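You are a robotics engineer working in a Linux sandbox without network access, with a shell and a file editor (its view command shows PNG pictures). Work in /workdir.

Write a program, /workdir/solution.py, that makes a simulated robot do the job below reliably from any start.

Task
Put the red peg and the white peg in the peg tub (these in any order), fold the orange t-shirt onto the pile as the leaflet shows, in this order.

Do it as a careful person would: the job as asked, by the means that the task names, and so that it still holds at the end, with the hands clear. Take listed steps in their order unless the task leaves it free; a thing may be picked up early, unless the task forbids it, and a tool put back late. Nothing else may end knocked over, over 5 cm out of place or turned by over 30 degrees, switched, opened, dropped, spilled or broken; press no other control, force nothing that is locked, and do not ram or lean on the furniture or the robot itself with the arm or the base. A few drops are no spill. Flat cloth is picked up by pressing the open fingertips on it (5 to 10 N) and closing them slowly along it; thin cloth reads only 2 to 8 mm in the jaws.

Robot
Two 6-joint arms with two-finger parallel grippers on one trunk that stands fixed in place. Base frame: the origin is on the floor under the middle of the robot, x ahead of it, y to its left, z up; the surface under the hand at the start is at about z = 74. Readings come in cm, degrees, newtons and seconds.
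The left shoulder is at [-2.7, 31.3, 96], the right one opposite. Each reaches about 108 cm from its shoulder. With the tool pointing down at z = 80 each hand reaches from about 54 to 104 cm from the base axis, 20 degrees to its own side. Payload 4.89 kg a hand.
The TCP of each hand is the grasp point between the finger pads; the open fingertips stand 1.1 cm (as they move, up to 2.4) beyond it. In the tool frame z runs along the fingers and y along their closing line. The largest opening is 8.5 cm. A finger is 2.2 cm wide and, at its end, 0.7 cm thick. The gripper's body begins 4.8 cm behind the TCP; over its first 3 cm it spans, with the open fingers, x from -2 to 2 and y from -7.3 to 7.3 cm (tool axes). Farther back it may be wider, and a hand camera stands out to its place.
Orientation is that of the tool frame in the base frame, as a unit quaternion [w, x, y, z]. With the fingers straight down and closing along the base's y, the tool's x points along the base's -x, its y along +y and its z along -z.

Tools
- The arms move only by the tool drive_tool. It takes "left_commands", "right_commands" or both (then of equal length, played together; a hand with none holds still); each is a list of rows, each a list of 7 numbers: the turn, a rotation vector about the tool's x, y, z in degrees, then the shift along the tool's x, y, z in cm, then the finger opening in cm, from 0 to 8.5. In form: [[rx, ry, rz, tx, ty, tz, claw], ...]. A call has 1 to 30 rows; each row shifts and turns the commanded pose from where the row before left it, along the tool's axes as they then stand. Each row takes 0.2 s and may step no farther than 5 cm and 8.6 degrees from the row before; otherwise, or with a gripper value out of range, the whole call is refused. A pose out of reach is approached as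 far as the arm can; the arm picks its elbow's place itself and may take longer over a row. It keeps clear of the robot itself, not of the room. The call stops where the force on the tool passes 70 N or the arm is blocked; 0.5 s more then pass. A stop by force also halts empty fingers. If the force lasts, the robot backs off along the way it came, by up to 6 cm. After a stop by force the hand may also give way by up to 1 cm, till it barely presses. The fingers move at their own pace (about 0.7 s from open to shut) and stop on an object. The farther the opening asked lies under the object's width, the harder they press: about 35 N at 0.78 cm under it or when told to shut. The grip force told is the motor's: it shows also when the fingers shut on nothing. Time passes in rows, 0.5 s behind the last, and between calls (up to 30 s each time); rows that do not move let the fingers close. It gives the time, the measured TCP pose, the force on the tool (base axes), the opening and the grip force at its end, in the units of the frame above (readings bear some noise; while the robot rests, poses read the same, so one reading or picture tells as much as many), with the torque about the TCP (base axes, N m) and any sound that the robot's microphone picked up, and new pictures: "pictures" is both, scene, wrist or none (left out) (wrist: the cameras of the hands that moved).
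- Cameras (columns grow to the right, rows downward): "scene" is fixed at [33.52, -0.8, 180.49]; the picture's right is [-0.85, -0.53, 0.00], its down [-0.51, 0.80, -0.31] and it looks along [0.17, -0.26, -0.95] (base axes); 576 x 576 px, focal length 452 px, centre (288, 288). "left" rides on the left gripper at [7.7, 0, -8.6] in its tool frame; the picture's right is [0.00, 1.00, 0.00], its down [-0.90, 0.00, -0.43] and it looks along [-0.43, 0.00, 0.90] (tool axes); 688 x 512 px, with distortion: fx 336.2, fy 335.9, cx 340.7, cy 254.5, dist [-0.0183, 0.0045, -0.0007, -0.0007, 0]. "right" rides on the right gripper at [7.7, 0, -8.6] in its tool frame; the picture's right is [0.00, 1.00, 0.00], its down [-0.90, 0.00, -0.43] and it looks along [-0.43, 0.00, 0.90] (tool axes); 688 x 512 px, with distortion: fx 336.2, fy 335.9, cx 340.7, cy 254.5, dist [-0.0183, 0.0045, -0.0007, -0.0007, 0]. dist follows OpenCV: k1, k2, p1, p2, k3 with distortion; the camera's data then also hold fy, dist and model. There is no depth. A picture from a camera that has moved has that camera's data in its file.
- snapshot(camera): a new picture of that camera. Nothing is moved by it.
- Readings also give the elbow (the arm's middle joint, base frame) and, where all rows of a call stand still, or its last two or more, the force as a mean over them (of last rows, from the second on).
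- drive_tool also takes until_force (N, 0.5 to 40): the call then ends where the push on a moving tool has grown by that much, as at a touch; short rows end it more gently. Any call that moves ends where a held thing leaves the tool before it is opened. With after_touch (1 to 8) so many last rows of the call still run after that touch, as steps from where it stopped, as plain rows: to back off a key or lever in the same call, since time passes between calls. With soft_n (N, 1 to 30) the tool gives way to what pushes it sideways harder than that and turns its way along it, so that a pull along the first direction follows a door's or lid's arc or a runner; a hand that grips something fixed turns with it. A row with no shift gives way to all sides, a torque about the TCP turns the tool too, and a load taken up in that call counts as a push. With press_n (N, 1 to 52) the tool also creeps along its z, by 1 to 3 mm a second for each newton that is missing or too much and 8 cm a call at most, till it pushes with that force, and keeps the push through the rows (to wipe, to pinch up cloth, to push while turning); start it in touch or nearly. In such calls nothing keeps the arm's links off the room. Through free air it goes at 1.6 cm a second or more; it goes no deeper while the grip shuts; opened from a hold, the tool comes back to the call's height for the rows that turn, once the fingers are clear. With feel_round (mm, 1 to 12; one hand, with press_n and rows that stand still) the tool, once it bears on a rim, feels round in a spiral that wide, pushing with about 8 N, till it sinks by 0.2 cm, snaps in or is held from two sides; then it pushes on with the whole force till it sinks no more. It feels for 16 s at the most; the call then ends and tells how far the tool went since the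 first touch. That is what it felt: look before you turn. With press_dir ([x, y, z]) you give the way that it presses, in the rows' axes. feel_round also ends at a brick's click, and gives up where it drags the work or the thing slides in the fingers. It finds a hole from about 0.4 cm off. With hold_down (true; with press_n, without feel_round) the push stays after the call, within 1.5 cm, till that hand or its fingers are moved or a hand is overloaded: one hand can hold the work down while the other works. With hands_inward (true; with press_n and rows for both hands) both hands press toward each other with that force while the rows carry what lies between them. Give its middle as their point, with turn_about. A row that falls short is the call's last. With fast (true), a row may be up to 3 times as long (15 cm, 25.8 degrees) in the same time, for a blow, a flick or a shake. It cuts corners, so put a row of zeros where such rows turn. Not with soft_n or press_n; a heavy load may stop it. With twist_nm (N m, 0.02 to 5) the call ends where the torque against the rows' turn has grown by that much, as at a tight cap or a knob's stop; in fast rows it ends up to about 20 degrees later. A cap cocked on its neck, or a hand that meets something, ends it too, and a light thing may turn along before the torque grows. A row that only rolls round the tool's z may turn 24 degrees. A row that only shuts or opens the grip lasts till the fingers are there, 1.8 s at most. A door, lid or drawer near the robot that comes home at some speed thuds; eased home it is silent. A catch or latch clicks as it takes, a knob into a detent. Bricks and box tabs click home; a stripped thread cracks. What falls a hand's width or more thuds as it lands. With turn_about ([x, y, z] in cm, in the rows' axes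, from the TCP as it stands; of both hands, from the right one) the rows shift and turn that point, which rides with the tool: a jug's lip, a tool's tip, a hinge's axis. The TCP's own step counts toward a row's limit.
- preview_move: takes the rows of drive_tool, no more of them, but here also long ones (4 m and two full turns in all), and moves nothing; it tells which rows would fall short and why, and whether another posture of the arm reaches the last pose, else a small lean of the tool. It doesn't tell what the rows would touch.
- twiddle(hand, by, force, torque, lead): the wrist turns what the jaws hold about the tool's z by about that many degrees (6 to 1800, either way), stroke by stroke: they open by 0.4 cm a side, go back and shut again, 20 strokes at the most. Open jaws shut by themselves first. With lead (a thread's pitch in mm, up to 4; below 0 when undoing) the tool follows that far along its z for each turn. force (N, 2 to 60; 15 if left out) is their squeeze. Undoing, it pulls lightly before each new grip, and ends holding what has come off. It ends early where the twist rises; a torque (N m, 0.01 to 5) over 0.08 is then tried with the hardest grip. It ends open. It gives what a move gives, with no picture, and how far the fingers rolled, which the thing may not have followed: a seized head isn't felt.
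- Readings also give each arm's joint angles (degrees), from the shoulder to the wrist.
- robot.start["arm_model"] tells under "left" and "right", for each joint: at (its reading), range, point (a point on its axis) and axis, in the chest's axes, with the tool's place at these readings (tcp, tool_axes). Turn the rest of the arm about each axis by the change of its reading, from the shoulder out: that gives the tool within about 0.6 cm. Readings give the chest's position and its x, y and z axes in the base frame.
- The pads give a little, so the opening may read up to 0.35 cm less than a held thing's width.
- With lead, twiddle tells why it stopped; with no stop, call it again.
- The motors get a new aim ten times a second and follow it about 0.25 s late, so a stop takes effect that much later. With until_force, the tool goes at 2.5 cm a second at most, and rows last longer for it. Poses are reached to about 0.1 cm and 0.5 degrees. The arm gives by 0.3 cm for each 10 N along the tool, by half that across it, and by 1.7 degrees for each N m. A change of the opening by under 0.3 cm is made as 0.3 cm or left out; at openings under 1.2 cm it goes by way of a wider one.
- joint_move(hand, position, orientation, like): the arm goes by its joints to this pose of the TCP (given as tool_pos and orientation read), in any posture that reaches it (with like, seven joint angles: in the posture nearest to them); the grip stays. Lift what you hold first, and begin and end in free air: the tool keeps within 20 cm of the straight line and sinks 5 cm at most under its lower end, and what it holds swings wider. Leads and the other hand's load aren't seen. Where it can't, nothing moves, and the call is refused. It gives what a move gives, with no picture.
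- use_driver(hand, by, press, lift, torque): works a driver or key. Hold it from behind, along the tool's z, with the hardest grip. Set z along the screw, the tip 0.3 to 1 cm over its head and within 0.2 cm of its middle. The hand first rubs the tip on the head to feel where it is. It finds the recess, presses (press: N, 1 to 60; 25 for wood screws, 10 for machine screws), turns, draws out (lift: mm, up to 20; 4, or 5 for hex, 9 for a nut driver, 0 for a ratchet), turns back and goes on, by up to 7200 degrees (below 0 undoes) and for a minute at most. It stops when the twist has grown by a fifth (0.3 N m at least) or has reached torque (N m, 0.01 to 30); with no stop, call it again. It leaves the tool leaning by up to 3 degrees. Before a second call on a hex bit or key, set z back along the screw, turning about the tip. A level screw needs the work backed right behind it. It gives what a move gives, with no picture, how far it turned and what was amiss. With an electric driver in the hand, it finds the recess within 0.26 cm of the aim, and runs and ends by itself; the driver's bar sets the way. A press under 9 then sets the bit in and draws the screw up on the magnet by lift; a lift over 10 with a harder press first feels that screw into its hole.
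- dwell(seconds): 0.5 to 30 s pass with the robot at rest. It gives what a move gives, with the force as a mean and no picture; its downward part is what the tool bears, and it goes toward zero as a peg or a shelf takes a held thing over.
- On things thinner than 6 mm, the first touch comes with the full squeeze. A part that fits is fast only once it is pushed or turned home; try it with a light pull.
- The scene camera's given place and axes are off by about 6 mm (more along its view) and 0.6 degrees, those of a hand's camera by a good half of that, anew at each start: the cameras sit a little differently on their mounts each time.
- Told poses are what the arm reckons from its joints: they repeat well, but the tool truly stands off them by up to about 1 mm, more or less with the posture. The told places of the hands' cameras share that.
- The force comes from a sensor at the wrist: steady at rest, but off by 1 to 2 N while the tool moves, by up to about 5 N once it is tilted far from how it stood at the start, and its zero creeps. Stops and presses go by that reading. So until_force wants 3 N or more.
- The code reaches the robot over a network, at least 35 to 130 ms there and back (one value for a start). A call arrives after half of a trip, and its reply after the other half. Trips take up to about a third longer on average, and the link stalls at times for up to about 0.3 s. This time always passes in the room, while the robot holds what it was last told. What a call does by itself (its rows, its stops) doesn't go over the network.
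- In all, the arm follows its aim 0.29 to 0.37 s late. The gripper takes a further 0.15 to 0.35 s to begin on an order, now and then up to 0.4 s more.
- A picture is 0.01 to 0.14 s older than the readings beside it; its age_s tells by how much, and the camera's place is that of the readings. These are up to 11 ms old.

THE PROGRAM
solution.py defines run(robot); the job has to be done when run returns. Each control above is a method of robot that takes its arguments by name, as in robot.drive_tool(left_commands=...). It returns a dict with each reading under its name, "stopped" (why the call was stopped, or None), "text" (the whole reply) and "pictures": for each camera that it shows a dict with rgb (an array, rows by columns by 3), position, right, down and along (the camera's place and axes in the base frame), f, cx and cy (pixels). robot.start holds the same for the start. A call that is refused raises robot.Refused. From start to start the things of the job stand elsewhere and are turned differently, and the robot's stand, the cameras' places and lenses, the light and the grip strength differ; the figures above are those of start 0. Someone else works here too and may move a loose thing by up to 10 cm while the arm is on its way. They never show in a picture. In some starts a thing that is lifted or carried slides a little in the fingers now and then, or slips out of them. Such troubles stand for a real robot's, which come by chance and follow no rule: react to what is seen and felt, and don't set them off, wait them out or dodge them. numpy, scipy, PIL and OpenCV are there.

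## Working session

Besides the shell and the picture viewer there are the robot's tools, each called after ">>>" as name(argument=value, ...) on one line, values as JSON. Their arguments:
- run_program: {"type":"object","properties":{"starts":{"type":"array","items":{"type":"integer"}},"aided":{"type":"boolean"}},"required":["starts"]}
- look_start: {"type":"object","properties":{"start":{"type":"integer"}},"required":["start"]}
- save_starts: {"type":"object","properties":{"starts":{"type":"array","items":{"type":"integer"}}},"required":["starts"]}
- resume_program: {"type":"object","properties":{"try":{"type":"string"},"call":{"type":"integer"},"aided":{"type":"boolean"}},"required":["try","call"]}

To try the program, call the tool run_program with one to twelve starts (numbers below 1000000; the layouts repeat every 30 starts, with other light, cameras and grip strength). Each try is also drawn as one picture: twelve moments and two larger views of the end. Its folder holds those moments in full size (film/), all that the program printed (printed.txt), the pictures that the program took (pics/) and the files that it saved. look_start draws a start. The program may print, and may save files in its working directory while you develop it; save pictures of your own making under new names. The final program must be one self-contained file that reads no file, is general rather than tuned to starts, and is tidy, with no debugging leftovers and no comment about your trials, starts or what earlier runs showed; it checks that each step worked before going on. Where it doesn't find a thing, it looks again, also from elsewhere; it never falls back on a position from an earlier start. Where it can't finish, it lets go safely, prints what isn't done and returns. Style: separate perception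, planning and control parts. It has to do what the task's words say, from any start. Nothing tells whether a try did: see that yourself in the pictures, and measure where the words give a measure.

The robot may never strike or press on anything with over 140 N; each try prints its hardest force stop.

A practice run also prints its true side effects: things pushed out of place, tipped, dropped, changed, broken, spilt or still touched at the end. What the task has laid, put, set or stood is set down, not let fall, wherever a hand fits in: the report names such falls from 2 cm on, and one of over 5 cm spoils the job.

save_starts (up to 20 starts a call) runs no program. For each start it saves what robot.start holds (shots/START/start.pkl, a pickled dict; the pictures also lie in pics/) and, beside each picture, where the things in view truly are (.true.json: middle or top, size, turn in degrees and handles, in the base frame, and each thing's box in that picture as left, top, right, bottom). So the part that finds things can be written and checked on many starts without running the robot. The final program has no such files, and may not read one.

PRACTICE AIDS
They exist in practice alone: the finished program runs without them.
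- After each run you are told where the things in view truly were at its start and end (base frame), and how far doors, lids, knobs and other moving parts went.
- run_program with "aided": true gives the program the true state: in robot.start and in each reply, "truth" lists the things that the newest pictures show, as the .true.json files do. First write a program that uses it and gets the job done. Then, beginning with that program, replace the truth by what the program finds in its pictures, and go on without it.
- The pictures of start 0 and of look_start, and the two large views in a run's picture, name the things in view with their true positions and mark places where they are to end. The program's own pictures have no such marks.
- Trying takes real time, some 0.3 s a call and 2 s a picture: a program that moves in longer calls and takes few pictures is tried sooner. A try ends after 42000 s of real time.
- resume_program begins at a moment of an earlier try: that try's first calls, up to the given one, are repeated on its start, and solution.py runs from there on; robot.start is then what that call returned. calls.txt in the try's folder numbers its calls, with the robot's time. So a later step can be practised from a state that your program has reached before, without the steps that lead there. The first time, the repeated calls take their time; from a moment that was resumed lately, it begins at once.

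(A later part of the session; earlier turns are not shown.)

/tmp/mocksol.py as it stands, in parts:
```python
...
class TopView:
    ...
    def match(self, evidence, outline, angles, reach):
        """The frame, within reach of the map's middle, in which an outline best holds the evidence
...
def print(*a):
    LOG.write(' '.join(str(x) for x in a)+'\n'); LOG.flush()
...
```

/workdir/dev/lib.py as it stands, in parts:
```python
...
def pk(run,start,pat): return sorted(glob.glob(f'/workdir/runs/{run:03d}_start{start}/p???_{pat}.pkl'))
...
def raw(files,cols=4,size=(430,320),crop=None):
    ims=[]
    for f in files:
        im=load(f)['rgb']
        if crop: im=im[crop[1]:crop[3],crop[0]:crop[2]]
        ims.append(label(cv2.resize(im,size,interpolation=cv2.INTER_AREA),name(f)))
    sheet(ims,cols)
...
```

View /tmp/s.png

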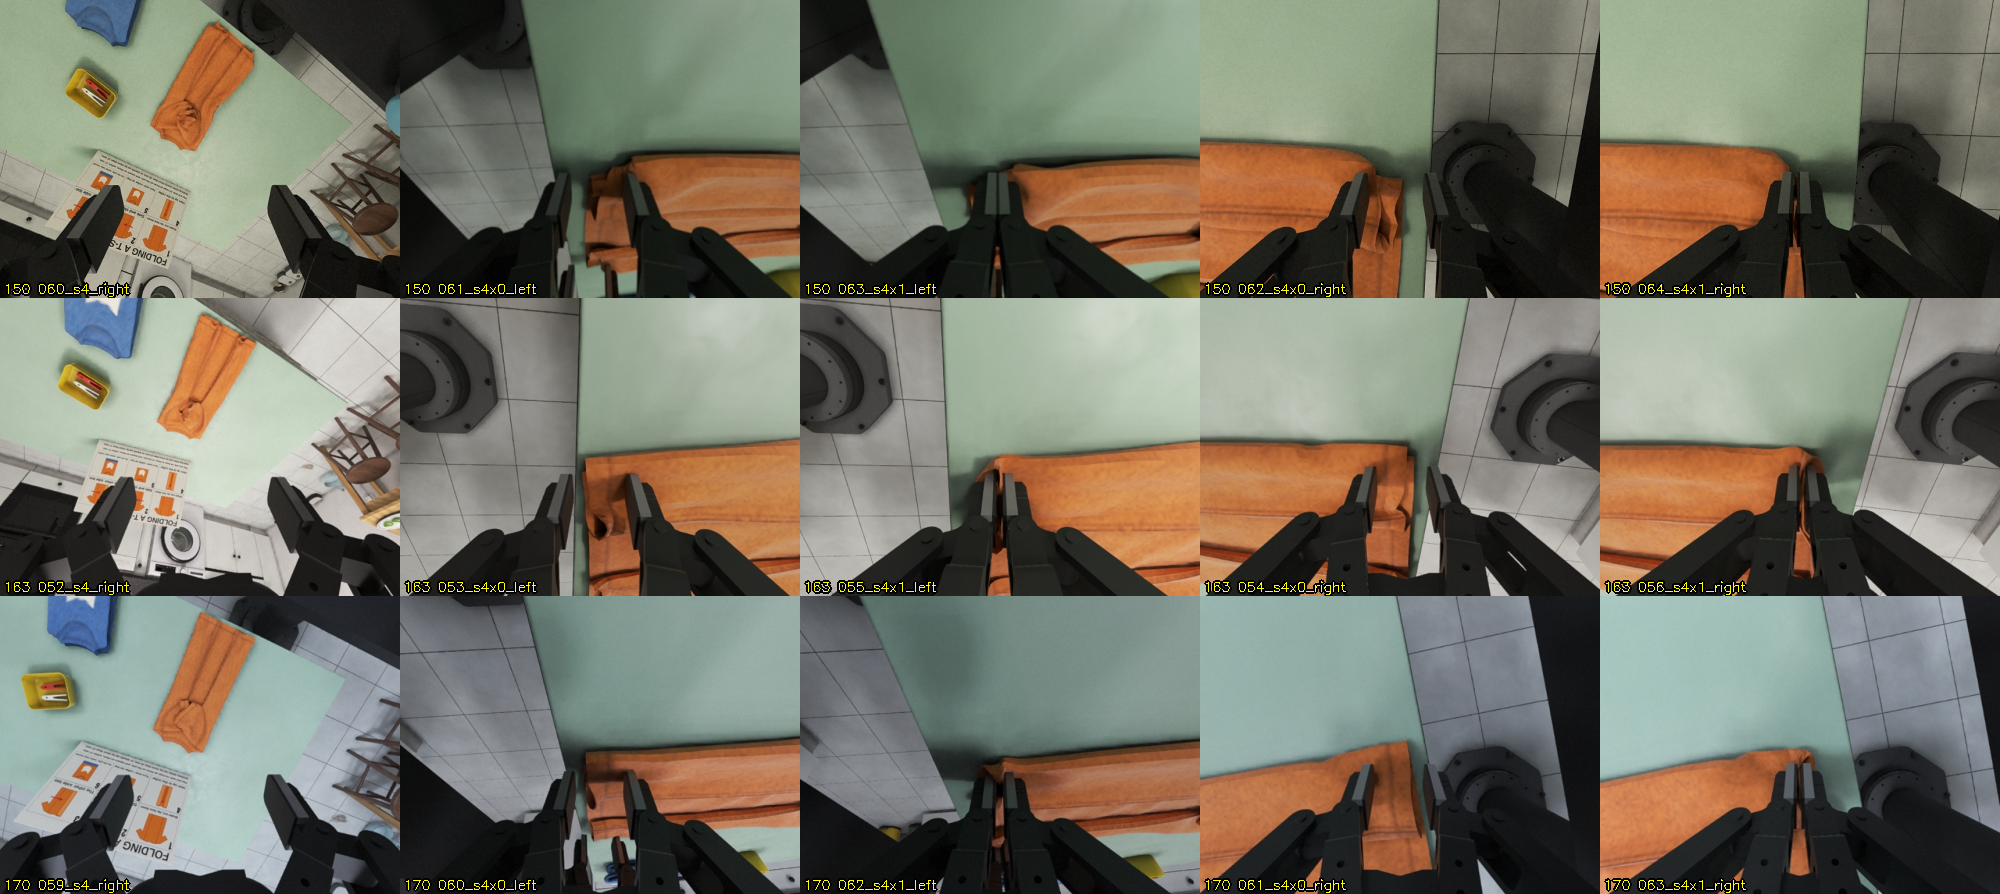

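```bash
cd /workdir; cat > /tmp/a.py <<'E'
import re,glob,collections
D=collections.defaultdict(list)
for run in (10,12,13):
  for d in sorted(glob.glob(f'runs/{run:03d}_start*')):
    tag=None
    for l in open(d+'/log.txt'):
        m=re.match(r'\s+plan (\w+)',l)
        if m: tag=m.group(1)
        if "'press_n': 7" in l:
            hs=re.findall(r'([lr]):(\[.*?\]) w=([\d.]+) F=(\[.*?\])',l)
            for h,sp,w,F in hs:
                sp=eval(sp);F=eval(F)
                D[tag,run].append((float(w),sp[2],F[2],round((sp[4]**2+sp[5]**2)**.5),d[-3:]))
for k in sorted(D):
    print(k,len(D[k]),' '.join(f'{w:.2f}/{h:.1f}/{F:.0f}/{ln}' for w,h,F,ln,s in sorted(D[k])))
E
python3 /tmp/a.py
```

```text
('s1', 10) 25 0.27/0.2/8/16 0.32/0.2/7/32 0.35/0.4/8/32 0.36/0.2/8/28 0.40/0.2/6/16 0.43/0.2/7/20 0.43/0.3/6/0 0.44/0.2/6/1 0.44/0.3/6/4 0.48/0.2/8/0 0.48/0.2/11/4 0.48/0.2/11/0 0.49/0.2/8/4 0.51/0.2/6/0 0.52/0.3/6/0 0.52/0.5/7/0 0.52/0.5/7/0 0.53/0.2/7/0 0.53/0.3/8/16 0.56/0.3/7/0 0.59/0.5/7/1 0.64/0.3/7/16 0.65/0.5/7/0 0.67/0.5/7/0 0.80/0.2/7/4
('s1', 12) 25 0.30/0.2/8/12 0.37/0.1/7/28 0.39/0.1/9/28 0.43/0.3/7/0 0.45/0.2/6/0 0.46/0.4/11/37 0.48/0.1/7/0 0.48/0.2/6/4 0.48/0.2/7/1 0.48/0.4/7/1 0.48/0.5/7/0 0.49/0.1/8/16 0.49/0.2/6/0 0.49/0.2/7/0 0.49/0.3/8/0 0.51/0.2/7/16 0.51/0.3/8/0 0.52/0.3/6/1 0.53/0.3/7/4 0.55/0.5/7/1 0.57/0.4/6/4 0.58/0.5/7/0 0.63/0.4/7/0 0.65/0.4/7/12 0.68/0.3/7/16
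('s1', 13) 25 0.31/0.5/9/33 0.33/0.4/11/49 0.36/0.1/7/16 0.39/0.2/8/16 0.40/0.2/7/28 0.40/0.3/8/4 0.40/0.5/6/1 0.47/0.2/9/4 0.48/0.2/7/16 0.49/0.3/7/0 0.51/0.3/6/0 0.51/0.5/7/0 0.52/0.2/6/0 0.53/0.2/8/4 0.53/0.2/8/0 0.56/0.5/7/0 0.61/0.2/8/0 0.64/0.4/7/0 0.64/0.4/8/4 0.66/0.1/6/16 0.67/0.2/7/1 0.80/0.2/8/28 0.84/0.2/7/12 1.80/0.2/5/48 2.04/0.2/7/12
('s2', 10) 52 0.00/-3.7/7/20 0.00/-0.7/0/0 0.00/-0.7/1/0 0.00/-0.6/0/0 0.00/-0.6/0/0 0.00/-0.5/-0/0 0.00/-0.4/-0/0 0.00/-0.4/1/20 0.00/-0.3/0/24 0.00/0.0/5/4 0.00/0.2/7/4 0.04/0.2/7/4 0.08/0.2/8/1 0.19/0.2/7/1 0.19/0.2/8/0 0.19/0.3/8/1 0.20/0.3/7/1 0.21/0.2/7/0 0.21/0.3/7/16 0.22/0.2/8/0 0.23/0.2/10/12 0.23/0.3/6/8 0.24/0.2/7/8 0.24/0.3/6/0 0.24/0.3/7/0 0.24/0.3/8/0 0.26/0.2/8/0 0.28/0.2/7/4 0.28/0.3/7/0 0.29/0.2/7/0 0.29/0.2/7/0 0.29/0.5/6/0 0.30/0.2/2/8 0.30/0.2/8/0 0.32/0.2/7/16 0.32/0.2/7/0 0.32/0.3/6/0 0.32/0.3/7/4 0.32/0.7/7/0 0.36/0.3/6/1 0.36/0.3/7/0 0.36/0.4/7/1 0.37/0.2/7/4 0.37/0.3/7/0 0.40/0.3/7/0 0.40/0.3/7/0 0.41/0.2/8/0 0.41/0.5/7/0 0.41/0.6/7/1 0.43/0.5/7/0 0.43/0.5/8/0 0.48/0.6/7/0
('s2', 12) 38 0.00/-3.0/1/4 0.00/-2.9/-0/20 0.00/-2.3/1/4 0.00/-1.5/-1/20 0.16/0.3/5/0 0.16/0.3/6/4 0.17/0.3/6/0 0.19/0.2/8/24 0.19/0.2/10/0 0.20/0.3/6/0 0.20/0.3/7/0 0.23/0.2/7/8 0.23/0.3/6/0 0.24/0.1/6/28 0.24/0.2/8/16 0.24/0.4/6/0 0.26/0.2/5/0 0.27/0.2/7/8 0.28/0.2/6/12 0.29/0.4/7/1 0.32/0.3/8/0 0.39/0.2/7/16 0.40/0.3/7/0 0.43/0.2/8/0 0.45/0.2/7/4 0.45/0.2/7/4 0.48/0.3/8/0 0.49/0.3/6/1 0.52/0.2/7/28 0.53/0.2/7/0 0.53/0.4/7/8 0.54/0.2/8/0 0.54/0.2/8/4 0.56/0.2/6/1 0.57/0.2/9/32 0.60/0.1/7/1 0.63/0.2/6/0 0.69/0.2/8/36
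('s2', 13) 30 0.00/0.3/7/0 0.16/0.3/6/0 0.19/0.2/7/16 0.20/0.3/7/8 0.20/0.3/7/0 0.21/0.1/8/20 0.21/0.3/7/1 0.21/0.3/8/12 0.24/0.2/7/12 0.24/0.2/7/16 0.29/0.2/7/1 0.32/0.1/13/20 0.35/0.2/7/8 0.40/0.3/7/0 0.40/0.4/8/0 0.44/0.3/7/0 0.45/0.2/6/0 0.45/0.2/7/1 0.45/0.3/8/12 0.48/0.2/8/0 0.48/0.4/7/0 0.53/0.3/6/1 0.53/0.3/7/0 0.55/0.3/6/1 0.56/0.2/7/0 0.56/0.3/6/16 0.59/0.3/7/0 0.59/0.3/7/0 0.59/0.3/8/0 0.77/0.3/6/16
('s3', 10) 29 0.16/0.1/6/13 0.20/0.5/5/5 0.22/0.1/6/13 0.23/0.1/2/24 0.23/0.1/7/13 0.23/0.4/6/5 0.24/0.2/6/5 0.24/0.3/7/5 0.27/0.2/6/6 0.27/0.2/7/5 0.29/0.1/7/7 0.29/0.1/11/13 0.29/0.2/9/5 0.30/0.2/8/5 0.31/0.4/5/5 0.35/0.2/7/5 0.37/0.5/6/5 0.40/0.1/6/24 0.41/0.2/7/7 0.44/0.3/7/7 0.44/0.3/8/5 0.48/0.2/6/45 0.48/0.3/5/10 0.51/0.3/8/7 0.51/0.4/7/5 0.52/0.3/7/6 0.61/0.3/7/6 0.64/0.2/7/7 0.70/0.1/7/5
('s3', 12) 36 0.19/0.2/9/48 0.23/0.2/6/6 0.23/0.2/7/21 0.23/0.2/8/5 0.23/0.2/8/13 0.24/0.1/7/7 0.24/0.1/8/5 0.24/0.2/7/6 0.24/0.2/7/7 0.24/0.2/7/5 0.27/0.1/8/5 0.27/0.1/8/17 0.27/0.1/8/29 0.27/0.2/6/5 0.27/0.2/8/7 0.27/0.2/8/5 0.27/0.2/8/5 0.28/0.2/8/32 0.29/0.1/8/5 0.29/0.1/8/7 0.29/0.1/18/13 0.29/0.2/7/5 0.30/0.3/6/5 0.31/0.3/7/17 0.32/0.1/8/29 0.32/0.2/7/5 0.32/0.2/7/5 0.32/0.3/7/5 0.34/0.3/8/7 0.35/0.3/6/5 0.36/0.2/10/29 0.37/0.2/9/17 0.56/0.1/7/7 0.60/0.2/7/6 0.80/0.1/7/7 0.85/0.4/6/5
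('s3', 13) 41 0.16/0.1/8/36 0.17/0.3/7/5 0.20/0.1/9/49 0.20/0.2/7/33 0.23/0.2/9/5 0.24/0.1/10/36 0.24/0.2/6/5 0.24/0.2/7/6 0.24/0.2/8/5 0.25/0.1/8/24 0.25/0.2/9/41 0.27/0.1/8/13 0.27/0.2/8/5 0.27/0.3/6/5 0.27/0.3/10/49 0.28/0.0/7/6 0.28/0.1/9/16 0.28/0.1/10/45 0.28/0.2/7/5 0.28/0.2/7/5 0.28/0.2/7/5 0.28/0.2/9/5 0.31/0.1/8/13 0.32/0.2/7/5 0.32/0.2/8/16 0.32/0.2/8/5 0.33/0.2/7/5 0.33/0.2/7/5 0.35/0.3/8/5 0.36/0.3/6/5 0.37/0.2/6/10 0.38/0.3/8/25 0.40/0.1/8/7 0.45/0.1/7/6 0.65/0.9/7/4 0.71/0.0/7/10 0.72/0.2/9/6 0.77/0.3/9/7 0.81/0.1/7/5 0.85/0.4/9/6 0.87/0.2/7/29
('s3t', 13) 12 0.35/0.4/7/12 0.44/0.4/7/0 0.44/0.4/8/0 0.45/0.3/7/0 0.48/0.4/7/1 0.55/0.4/6/12 0.56/0.3/8/0 0.59/0.3/9/37 0.63/0.4/7/0 0.67/0.4/7/0 0.81/0.4/6/0 1.23/0.4/3/52
('s4', 10) 16 0.16/0.7/4/17 0.17/0.5/4/6 0.20/0.2/8/29 0.23/0.2/8/28 0.23/0.6/2/17 0.27/0.4/7/7 0.29/0.4/4/5 0.33/0.3/9/32 0.35/0.3/6/5 0.38/0.3/7/5 0.40/0.3/3/7 0.41/0.2/7/24 0.53/0.3/8/9 0.61/0.3/8/7 0.63/0.3/10/16 0.77/0.3/7/5
('s4', 12) 20 0.00/-3.8/-0/10 0.00/-3.3/1/6 0.00/-1.7/-0/6 0.00/-1.4/0/5 0.21/0.4/5/5 0.24/0.5/6/25 0.27/0.5/4/5 0.28/0.3/6/5 0.31/0.3/5/5 0.31/0.3/6/7 0.32/0.1/10/41 0.32/0.3/6/10 0.32/0.3/8/7 0.35/0.2/7/7 0.35/0.4/8/5 0.36/0.2/6/9 0.36/0.4/8/5 0.44/0.4/5/5 0.49/0.5/7/5 0.66/0.2/5/13
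('s4', 13) 28 0.00/0.4/1/17 0.00/0.4/2/17 0.00/0.5/2/17 0.00/0.5/3/28 0.00/0.6/2/29 0.09/0.5/2/20 0.20/0.4/4/17 0.20/0.5/3/17 0.21/0.4/6/5 0.24/0.3/5/24 0.24/0.4/2/17 0.25/0.3/6/9 0.27/0.3/6/5 0.29/0.1/7/9 0.32/0.3/5/5 0.35/0.3/7/17 0.35/0.4/8/5 0.36/0.3/6/6 0.36/0.3/7/10 0.37/0.3/8/20 0.37/0.4/6/5 0.39/0.2/7/9 0.40/0.4/7/21 0.45/0.3/7/25 0.55/0.3/6/9 0.59/0.1/7/10 0.65/0.9/8/17 0.68/0.4/9/5
('s5', 10) 16 0.00/0.7/2/5 0.00/0.7/4/5 0.15/0.7/4/6 0.16/0.7/6/5 0.20/0.6/3/5 0.21/0.5/7/5 0.30/0.8/3/6 0.31/0.5/1/24 0.36/0.9/7/13 0.38/0.6/7/28 0.41/0.5/7/25 0.45/0.6/6/6 0.61/0.5/9/24 0.64/0.5/7/10 0.64/0.9/7/10 0.67/0.7/7/6
('s5', 12) 12 0.37/0.5/10/14 0.42/0.3/4/30 0.48/0.8/8/35 0.49/0.6/7/19 0.51/0.3/3/22 0.61/0.7/8/22 0.61/0.8/6/14 0.71/0.6/6/32 0.72/0.6/5/39 0.72/0.6/12/21 0.73/0.8/7/8 0.80/0.5/6/16
('s5', 13) 20 0.00/1.3/8/16 0.00/1.4/9/15 0.31/0.5/8/17 0.31/0.7/3/16 0.32/0.5/8/32 0.44/0.5/9/26 0.48/0.3/8/31 0.48/0.5/7/14 0.53/0.2/9/16 0.53/0.6/11/16 0.56/0.6/9/17 0.60/0.4/12/33 0.60/0.6/10/15 0.61/0.4/10/19 0.63/0.6/9/19 0.72/0.6/10/15 0.81/0.6/9/19 0.84/0.5/10/15 0.84/0.5/11/25 2.60/1.6/3/16
('s6', 13) 15 0.00/4.3/9/14 0.08/4.3/2/24 0.12/4.2/3/25 0.12/4.2/9/16 0.16/4.2/8/14 0.17/4.4/9/14 0.35/4.6/10/21 0.35/4.7/8/35 0.35/4.8/6/35 0.36/4.3/8/19 0.40/4.2/6/16 0.40/4.3/9/16 0.40/4.6/10/14 0.48/4.5/9/21 0.64/4.4/9/14
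('spin', 10) 6 0.51/0.7/8/5 0.68/0.8/7/5 0.72/0.9/8/6 0.75/0.9/6/5 8.53/2.4/1/16 8.57/-1.3/8/12
```

```bash
cd /workdir; cat > /tmp/a.py <<'E'
from lib import *
fs=[]
for run,s in ((13,151),(13,163),(13,170),(13,179),(12,124),(12,130)):
    fs+=pk(run,s,'s4hang_*')[:2]
fs+=[pk(r,s,'s4x2_*')[0] for r,s in ((13,151),(13,163),(13,170),(13,179),(12,124),(12,130))]
raw(fs,6,(333,270))
E
dev/py /tmp/a.py
```

```text
(no output)
```

View /tmp/s.png

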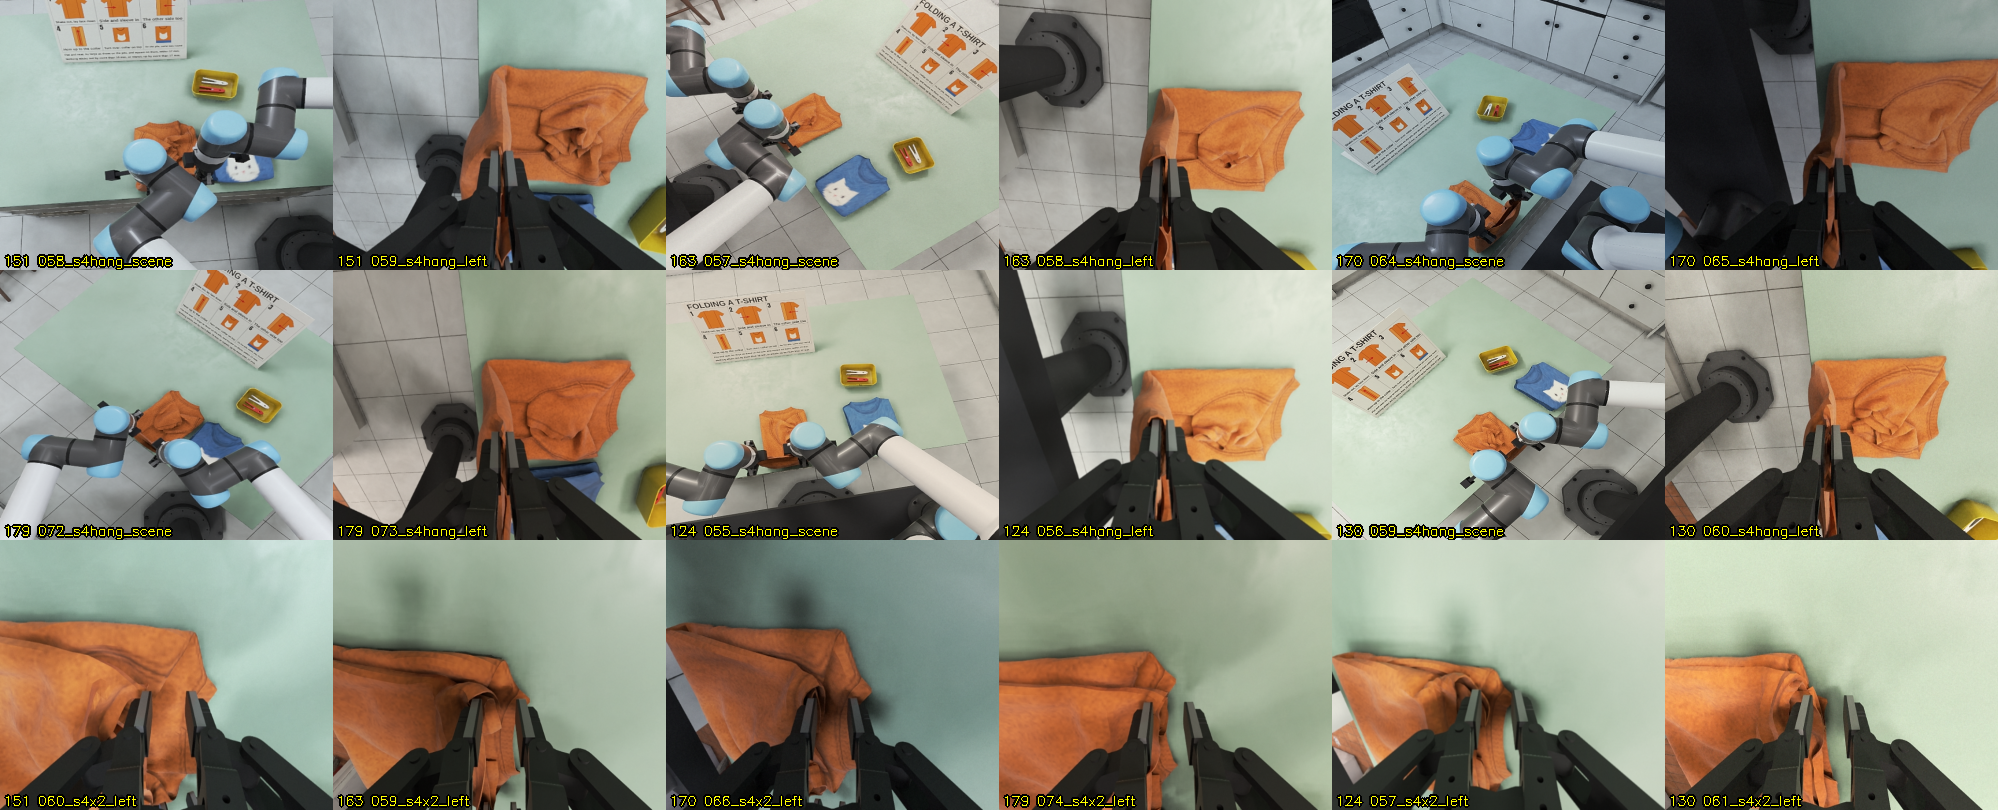

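```bash
cd /workdir; for d in runs/013_start{150,151,152,163,164,168,170,175,179} runs/012_start{121,124,126,130,132,134,149}; do echo "== $d $(grep LAYOUT $d/log.txt | cut -c1-90)"; python3 - $d <<'E'
import sys,re
L=open(sys.argv[1]+'/log.txt').read().split('\n'); last=None
for i,l in enumerate(L):
    if re.match(r'\s+plan s3',l) : print('   ',l.strip()[:130])
    if l.startswith('MEAS s3') or (l.startswith('MEAS s4') and last!='done'):
        k=l.split()[2:4]; t=l.split(' len')[0][5:]+' L'+L[i+1].split('left')[1].replace(',','')+' R'+L[i+2].split('right')[1].replace(',','').replace('-','')
        if l.startswith('MEAS s4'): last='done'; continue
        if l.startswith('MEAS s3t') or last is None: print(t)
        last=k
E
done 2>&1 | cut -c1-200
```

```text
== runs/013_start150 LAYOUT 0 {} frame 0.0 arms [[-19.6, 83.0], [-19.6, -1.0]]
s3 [2.8, 28.3] -0.7 L [15.7 15.9 16.0 16.0 16.1 15.7 16.2 21.4 21.3 17.1 8.8]  R [16.3 16.3 16.0 16.0 15.9 15.9 18.6 21.4 22.9 16.9 4.6]
    plan s3 2.5 cost 4.4 pen 0 {'r': [35.7, 5.8, 269.3], 'l': [5.5, 12.8, 269.3]} 5.4s
s3t [2.2, 27.5] -0.2 L [15.6 16.0 16.0 16.0 16.0 15.9 16.3 21.5 21.7 17.5 9.3]  R [9.4 9.6 9.8 9.8 9.6 9.5 9.3 9.3 9.9 9.9 4.5]
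    plan s3 2.5 cost 4.1 pen 0 {'l': [33.6, 49.1, 90.7], 'r': [4.7, 42.3, 90.7]} 1.2s
s3t [1.7, 27.6] 0.2 L [9.2 10.0 10.2 10.2 10.2 10.2 10.2 10.2 10.2 9.9 9.7]  R [9.2 9.6 9.6 9.6 9.6 9.6 9.4 9.6 10.0 10.1 5.3]
    plan s3t 2.5 cost 0.1 pen 0.0 {'l': [21.7, 35.9, 90.2]} 0.6s
s3t [1.8, 27.7] 0.0 L [9.2 10.2 10.2 10.2 10.0 9.8 10.0 10.2 10.2 10.2 9.4]  R [9.2 9.6 9.6 9.6 9.6 9.6 9.4 9.6 10.0 10.0 5.0]
    plan s3t 2.5 cost 0.1 pen 0.0 {'l': [23.7, 35.9, 90.0]} 0.6s
s3t [2.0, 27.7] 0.1 L [9.0 10.2 10.0 9.6 9.0 8.2 9.4 10.0 10.5 10.9 7.1]  R [9.2 9.6 9.6 9.6 9.6 9.4 9.4 9.2 9.7 9.5 4.1]
== runs/013_start151 LAYOUT 1 {} frame -45.0 arms [[-55.7, -14.4], [3.7, -73.8]]
s3 [1.7, 26.2] -0.7 L [15.8 15.7 15.5 15.6 15.6 15.5 15.5 19.4 19.8 17.5 6.5]  R [16.0 15.7 15.7 15.6 15.6 15.5 15.9 18.4 19.8 18.1 5.3]
    plan s3 2.5 cost 6.5 pen 0 {'r': [34.4, 6.6, 269.3], 'l': [4.0, 11.2, 269.3]} 7.6s
s3t [0.5, 11.6] 2.7 L [15.9 15.6 15.6 15.6 15.6 15.6 18.2 21.4 22.6 18.0 7.4]  R [7.9 8.5 8.5 8.5 8.5 8.7 8.6 9.0 9.4 9.2 5.6]
    plan s3 2.5 cost 71.0 pen 60 {'l': [32.3, 35.5, 92.2]} 22.2s
s3t [0.7, 12.0] 1.8 L [12.1 12.0 11.7 11.1 10.8 10.5 10.2 10.0 9.9 9.6 5.8]  R [8.1 8.4 8.6 8.5 8.4 8.5 8.7 9.2 9.5 9.3 5.0]
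    plan s3t 2.5 cost 0.4 pen 0.0 {'l': [4.8, 22.3, 91.8]} 0.4s
s3t [0.8, 11.3] 3.3 L [7.5 8.5 9.9 10.4 10.4 10.2 10.2 9.9 9.7 9.3]  R [8.1 8.5 8.5 8.4 8.4 8.7 8.7 9.3 9.6 9.6]
== runs/013_start152 LAYOUT 2 {'side': -1, 'gap': 5, 'pre': -1.3} frame -45.0 arms [[-61.8, -25.8], [-2.4, -85.
s3 [2.2, 24.1] 0.9 L [15.9 15.6 15.6 15.7 15.6 15.6 16.7 20.6 19.6 16.5]  R [14.9 15.2 15.5 15.7 16.0 16.2 19.1 22.0 20.0 14.7]
    plan s3 2.5 cost 38.4 pen 12 {'r': [29.4, 5.6, 270.9], 'l': [4.6, 10.0, 270.9]} 13.1s
s3t [0.5, 13.3] 5.0 L [16.1 15.7 15.6 15.6 15.7 15.5 17.1 21.8 23.7 17.7 8.3]  R [7.2 7.0 6.9 6.9 7.0 7.0 7.0 7.3 7.9 8.4 5.9]
    plan s3 2.5 cost 108.3 pen 96 {'l': [22.4, 30.1, 95.3]} 3.0s
    plan s3 2.5 cost 76.4 pen 60 {'l': [24.2, 30.6, 92.5]} 0.8s
    plan s3 2.5 cost 2.4 pen 0 {'l': [5.7, 28.7, 92.5]} 0.4s
s3t [-0.2, 14.1] 3.1 L [9.3 9.7 10.0 10.0 9.8 9.6 10.4 10.2 10.7 10.7 8.5]  R [7.2 7.0 7.0 7.0 7.0 7.1 7.3 7.3 7.5 8.1 6.5]
    plan s3t 2.5 cost 32.8 pen 0.0 {'l': [33.2, 24.7, 93.1]} 0.2s
s3t [0.2, 14.4] 2.1 L [9.4 9.7 9.9 10.0 9.9 9.3 10.4 9.2 7.7 8.7 6.8]  R [7.2 6.9 6.9 7.0 7.0 7.1 7.1 7.0 7.2 7.5 5.6]
== runs/013_start163 LAYOUT 13 {'misfit': 0.5, 'shifts': 1} frame 0.0 arms [[-49.8, 67.3], [-49.8, -16.7]]
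s3 [2.9, 24.1] 0.2 L [15.8 15.8 15.9 15.9 15.7 15.9 17.3 22.7 21.4 16.0 6.0]  R [15.8 15.9 15.9 15.9 15.5 15.5 19.9 22.3 22.0 16.4 4.8]
    plan s3 2.5 cost 6.6 pen 0 {'r': [34.7, 2.2, 270.2], 'l': [5.9, 9.0, 270.2]} 3.7s
s3t [2.4, 22.6] 2.2 L [15.7 15.7 15.8 15.8 15.7 15.9 17.2 22.6 21.9 16.7]  R [8.7 8.5 8.4 8.6 8.3 8.3 8.2 8.8 9.6 10.1]
    plan s3 2.5 cost 6.6 pen 0 {'l': [32.3, 46.0, 92.9], 'r': [5.4, 37.8, 92.9]} 0.9s
s3t [1.5, 21.0] 6.0 L [10.2 10.2 10.1 9.9 9.7 9.7 9.3 8.9 8.8 8.8 7.2]  R [8.4 8.4 8.4 8.6 8.4 8.4 8.5 9.1 9.7 10.3 6.3]
== runs/013_start164 LAYOUT 14 {'misfit': 0.5, 'shifts': 1, 'beyond': -1.5} frame -0.5 arms [[-35.1, 42.4], [-3
s3 [3.3, 21.7] 3.7 L [14.4 15.3 15.3 15.6 15.4 15.3 15.6 20.2 19.7 16.9]  R [13.9 14.5 15.0 15.3 15.7 16.0 20.8 23.3 20.7 15.2]
    plan s3 2.5 cost 3.5 pen 0 {'l': [34.9, 1.2, 273.7], 'r': [6.3, 8.8, 273.7]} 1.4s
s3t [3.3, 20.5] 6.0 L [14.3 15.5 15.3 15.5 15.4 15.4 15.2 18.9 20.0 16.7]  R [8.7 9.1 9.7 10.3 10.8 11.0 11.2 11.2 11.4 12.0]
    plan s3t 2.5 cost 0.0 pen 0.0 {'l': [39.0, 14.5, -84.0]} 0.5s
s3t [3.5, 20.5] 6.4 L [14.5 15.3 15.2 15.6 15.4 15.3 15.2 18.6 19.6 16.6]  R [9.3 10.1 10.9 11.2 11.2 10.8 10.1 9.5 8.6 8.0]
    plan s3t 2.5 cost 0.1 pen 0.0 {'l': [20.0, 13.1, -83.6]} 0.4s
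s3t [3.8, 20.6] 6.9 L [14.9 15.3 15.4 15.7 15.4 15.3 15.1 19.0 19.1 15.8]  R [9.3 10.0 9.4 8.1 8.8 9.9 10.2 10.2 10.1 9.5]
    plan s3 2.5 cost 4.0 pen 0 {'l': [32.6, 43.7, 99.8], 'r': [6.2, 36.3, 99.8]} 1.4s
s3t [2.7, 19.4] 10.7 L [9.0 10.2 10.3 9.9 9.9 9.5 9.1 8.7 9.0 9.2]  R [8.8 9.5 9.5 8.6 9.2 10.5 10.9 11.2 11.0 11.5]
    plan s3t 2.5 cost 0.0 pen 0.0 {'l': [10.2, 29.2, 100.7]} 0.5s
s3t [2.6, 19.2] 11.3 L [8.7 9.2 8.9 8.8 8.7 9.3 9.0 8.6 8.8 8.8 5.0]  R [8.7 9.5 9.4 8.6 9.4 10.7 11.0 11.4 11.4 12.0 0.1]
== runs/013_start168 LAYOUT 18 {'side': -1, 'gap': 5, 'pre': -1.3, 'first': 'hem', 'over': (2.5, 1.0)} frame -4
s3 [2.2, 24.0] 2.8 L [15.4 15.2 15.2 15.7 15.5 15.3 15.9 17.3 17.9 15.7]  R [14.6 14.6 15.0 15.6 15.6 15.4 20.0 21.4 19.6 11.1]
    plan s3 2.5 cost 18.6 pen 0 {'r': [34.7, 4.5, 272.8], 'l': [5.1, 10.3, 272.8]} 5.0s
    plan s3 2.5 cost 22.4 pen 0 {'r': [38.8, 8.0, 282.6]} 1.7s
s3t [0.5, 12.6] 12.5 L [15.6 15.4 15.3 15.5 15.4 15.4 15.3 16.7 17.8 17.4 6.5]  R [7.9 9.6 9.3 9.8 10.0 10.1 9.9 9.5 8.4 7.2 6.0]
    plan s3 2.5 cost 61.9 pen 60 {'l': [1.3, 27.9, 99.4]} 2.6s
    plan s3 2.5 cost 31.8 pen 12 {'l': [27.2, 34.8, 101.0]} 0.6s
s3t [-0.8, 12.7] 9.8 L [8.1 8.8 10.0 10.5 10.4 10.2 9.5 8.8 8.5 8.2 7.9]  R [9.0 10.6 9.3 9.6 9.8 9.8 9.6 9.1 8.2 6.9 5.7]
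    plan s3t 2.5 cost 0.7 pen 0.0 {'l': [13.6, 23.8, 99.8]} 0.3s
s3t [-0.6, 13.3] 8.6 L [7.7 8.1 8.3 7.5 7.5 8.5 8.7 8.7 8.9 8.8]  R [8.9 10.3 9.3 9.7 9.7 9.7 9.4 8.9 7.8 6.2]
== runs/013_start170 LAYOUT 20 {} frame 0.0 arms [[-20.1, 94.7], [-20.1, 10.7]]
s3 [2.2, 30.8] -3.3 L [15.8 15.8 15.9 15.9 15.7 15.8 20.2 22.8 23.4 16.1]  R [15.9 15.8 15.8 15.8 15.7 15.5 16.3 18.6 19.2 16.8]
    plan s3 2.5 cost 6.3 pen 0 {'r': [34.0, 10.5, 266.7], 'l': [4.6, 15.7, 266.7]} 7.7s
s3t [2.2, 29.1] -0.4 L [15.7 15.9 15.8 15.8 15.8 15.9 19.9 22.5 23.3 16.0]  R [9.1 8.7 8.6 8.6 8.6 8.7 8.9 9.3 9.7 10.0]
    plan s3 2.5 cost 6.3 pen 0 {'l': [35.3, 52.0, 90.0], 'r': [5.3, 44.2, 90.0]} 1.1s
s3t [1.6, 29.5] -0.9 L [9.9 9.6 9.6 9.5 9.5 9.4 9.3 9.3 9.6 9.7]  R [8.9 8.4 8.6 8.5 8.7 8.6 8.7 8.9 9.2 9.6]
== runs/013_start175 LAYOUT 25 {'side': -1, 'gap': 5, 'pre': -1.3, 'places': [6, 10, 0, 3], 'upscoop': 0} frame
s3 [2.2, 25.3] -0.3 L [15.8 16.0 15.8 15.8 15.8 16.0 17.3 18.9 20.7 16.7]  R [15.7 15.0 15.8 15.8 15.8 16.0 19.9 21.9 20.1 15.1]
    plan s3 2.5 cost 9.1 pen 0 {'r': [27.2, 6.0, 269.7], 'l': [5.3, 10.8, 269.7]} 5.6s
s3t [-0.4, 14.6] 0.3 L [16.0 15.8 15.8 15.7 15.7 15.9 17.9 20.7 23.6 15.4]  R [10.2 10.2 9.8 9.9 9.5 9.5 9.1 9.5 10.0 10.4]
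    plan s3 2.5 cost 85.3 pen 72 {'l': [24.0, 30.2, 93.0]} 2.8s
s3t [0.8, 15.3] 2.1 L [9.8 13.7 11.3 8.2 7.6 7.1 12.6 11.6 10.7 9.3]  R [9.8 9.8 9.9 9.8 9.8 9.9 9.9 10.6 11.2 11.7]
    plan s3t 2.5 cost 0.4 pen 0.0 {'l': [6.9, 26.6, 92.1]} 0.3s
s3t [1.3, 12.5] 5.6 L [1.8 5.2 4.4 5.8 6.8 7.5 13.9 12.7 11.7 9.9]  R [9.7 9.7 9.9 9.9 9.9 9.7 9.6 10.0 10.4 10.8]
    plan s3t 2.5 cost 11.4 pen 0.0 {'l': [26.2, 26.8, 95.6]} 0.3s
s3t [1.1, 12.6] -2.7 L [5.8 8.2 6.8 5.2 4.6 3.2 6.1 7.9 9.3 9.1]  R [9.8 9.8 9.8 9.8 9.9 9.7 9.1 8.9 8.5 8.5]
== runs/013_start179 LAYOUT 29 {} frame -44.5 arms [[-57.2, -7.0], [1.7, -66.9]]
s3 [3.1, 25.1] -4.9 L [16.0 16.2 16.1 16.0 16.2 16.1 18.3 20.6 21.2 15.0]  R [15.9 16.4 16.2 16.1 16.0 15.8 19.1 20.7 20.2 15.9]
    plan s3 2.5 cost 3.8 pen 0 {'r': [31.2, 2.7, 265.1], 'l': [4.1, 9.7, 265.1]} 9.6s
s3t [-0.3, 12.6] -1.8 L [15.9 16.2 16.2 16.1 16.2 16.1 20.7 23.8 24.1 17.0]  R [9.3 9.4 9.7 9.7 9.8 9.9 9.8 10.2 10.7 10.4]
    plan s3t 2.5 cost 1.4 pen 0.0 {'l': [33.0, 3.0, -91.8]} 0.7s
s3t [0.0, 12.4] -2.2 L [16.2 16.2 16.2 16.1 16.1 16.2 20.6 23.9 24.5 17.8 8.8]  R [9.2 9.2 9.5 9.5 9.4 9.2 8.9 8.3 7.9 8.6 5.8]
    plan s3 2.5 cost 50.6 pen 0 {'l': [33.5, 35.4, 88.0], 'r': [3.4, 27.6, 88.0]} 26.0s
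s3t [-0.3, 12.1] -2.2 L [7.7 8.3 8.9 9.2 9.6 9.9 10.1 10.3 10.2 10.4 8.3]  R [9.5 9.3 9.4 9.4 9.5 9.3 9.1 9.4 9.6 9.7 5.5]
    plan s3t 2.5 cost 2.3 pen 0.0 {'l': [32.5, 19.2, 87.8]} 0.7s
s3t [0.3, 12.1] -3.9 L [8.9 9.4 9.7 9.8 9.8 9.9 9.6 8.6 8.9 9.8 8.6]  R [9.5 9.3 9.4 9.5 9.4 9.4 9.1 8.8 9.1 8.9 5.8]
== runs/012_start121 LAYOUT 1 {'scoop': 0, 'out': 15, 'jerk': 1, 'up': 'd'} frame -45.5 arms [[-56.1, -15.1], [
s3 [-0.1, 25.6] 1.5 L [15.5 16.0 16.3 16.2 16.1 16.2 16.4 20.9 21.8 18.7 9.2]  R [16.0 16.1 16.2 16.1 16.2 16.5 18.6 22.9 22.4 17.5 8.6]
    plan s3 2.5 cost 17.7 pen 13.2 {'l': [2.5, 10.5, 271.5], 'r': [31.8, 4.4, 271.5]} 1.1s
    plan s3 2.5 cost 5.2 pen 0 {'l': [37.7, 5.4, 275.3]} 0.3s
    plan s3 2.5 cost 4.8 pen 0 {'l': [36.4, 6.1, 275.5]} 0.4s
    plan s3 2.5 cost 41.7 pen 40 {'l': [0.4, 29.0, 93.1]} 2.2s
    plan s3 2.5 cost 7.5 pen 0 {'l': [27.4, 37.7, 92.5]} 0.3s
== runs/012_start124 LAYOUT 4 {'two': 1, 'out': 5, 'scoop': 0, 'upscoop': 0, 'sidewipe': 1, 'jerk': 1} frame 0.
s3 [0.3, 23.3] -0.9 L [16.1 15.9 15.8 15.9 15.9 16.0 17.4 23.1 20.9 15.8]  R [15.9 16.1 16.0 16.0 15.9 15.8 19.0 20.5 19.9 16.2]
    plan s3 2.5 cost 3.6 pen 0 {'l': [2.3, 8.1, 269.1], 'r': [31.5, 2.8, 269.1]} 1.2s
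    plan s3 2.5 cost 4.4 pen 0 {'l': [2.0, 37.3, 89.5], 'r': [30.8, 45.0, 89.5]} 1.4s
== runs/012_start126 LAYOUT 6 {'shares': (0,), 'tilt': 22, 'up': 'd', 'upscoop': 0, 'far': 24} frame 0.0 arms [
s3 [1.5, 26.1] -0.2 L [16.0 16.0 16.0 16.0 16.0 15.8 18.1 21.9 20.9 16.1]  R [15.8 16.0 16.0 16.0 15.8 15.8 20.2 22.5 21.9 16.7]
    plan s3 2.5 cost 3.0 pen 0 {'l': [3.7, 11.0, 269.8], 'r': [33.8, 3.6, 269.8]} 1.0s
    plan s3 2.5 cost 4.6 pen 0 {'l': [3.2, 40.0, 91.4], 'r': [31.8, 47.1, 91.4]} 1.0s
== runs/012_start130 LAYOUT 10 {'inset': 4.2, 'open': 5.6, 'deep': 3.0} frame -0.5 arms [[-55.1, 47.0], [-54.4,
s3 [1.5, 24.1] -3.2 L [16.1 16.1 16.2 16.2 16.2 16.0 20.1 23.3 21.9 14.9]  R [16.2 16.3 16.1 16.1 16.1 15.8 17.2 20.0 20.4 16.1]
    plan s3 2.5 cost 12.8 pen 0 {'r': [2.8, 8.6, 266.8], 'l': [33.1, 2.5, 266.8]} 2.1s
    plan s3 2.5 cost 12.8 pen 0 {'r': [3.2, 38.0, 89.2], 'l': [34.1, 45.3, 89.2]} 1.2s
== runs/012_start132 LAYOUT 12 {'two': 1, 'out': 5, 'apex': 12.5, 'sidewipe': 1, 'jerk': 1} frame 0.0 arms [[-4
s3 [1.1, 24.0] -1.7 L [15.8 15.7 15.8 15.7 15.6 15.7 17.5 22.4 20.7 16.2]  R [16.1 15.7 15.6 15.7 15.6 15.5 17.2 19.4 19.1 16.4]
    plan s3 2.5 cost 3.8 pen 0 {'r': [2.9, 8.7, 268.3], 'l': [31.9, 4.4, 268.3]} 2.5s
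    plan s3 2.5 cost 5.9 pen 0 {'r': [3.1, 37.6, 89.9], 'l': [31.9, 44.4, 89.9]} 1.4s
== runs/012_start134 LAYOUT 14 {'two': 1, 'out': 5, 'carry': 1, 'shares': (0,), 'up': 'd', 'sidewipe': 1, 'jerk
s3 [1.5, 23.4] -0.4 L [16.0 15.8 15.8 15.8 15.7 15.9 17.9 20.0 20.6 16.8]  R [16.2 15.8 15.8 15.8 15.5 15.3 19.5 21.6 21.6 15.8]
    plan s3 2.5 cost 6.4 pen 0 {'l': [3.6, 7.9, 269.6], 'r': [33.7, 1.9, 269.6]} 1.2s
    plan s3 2.5 cost 4.9 pen 0 {'r': [3.3, 37.2, 90.2], 'l': [33.9, 42.5, 90.2]} 1.6s
== runs/012_start149 LAYOUT 29 {'tilt': 8, 'apex': 13, 'sidewipe': 1} frame -45.0 arms [[-56.0, -8.7], [3.4, -6
s3 [0.0, 24.3] 2.6 L [15.8 15.7 15.7 15.7 15.7 15.7 16.9 21.2 20.2 16.0]  R [15.6 15.8 15.8 15.7 15.5 15.7 19.9 22.3 20.8 16.0]
    plan s3 2.5 cost 12.1 pen 0 {'l': [2.9, 9.6, 272.6], 'r': [32.2, 3.9, 272.6]} 8.8s
    plan s3 2.5 cost 41.9 pen 40 {'l': [1.5, 39.1, 91.5]} 3.1s
    plan s3 2.5 cost 8.6 pen 0 {'l': [26.9, 45.4, 92.4]} 0.5s
```

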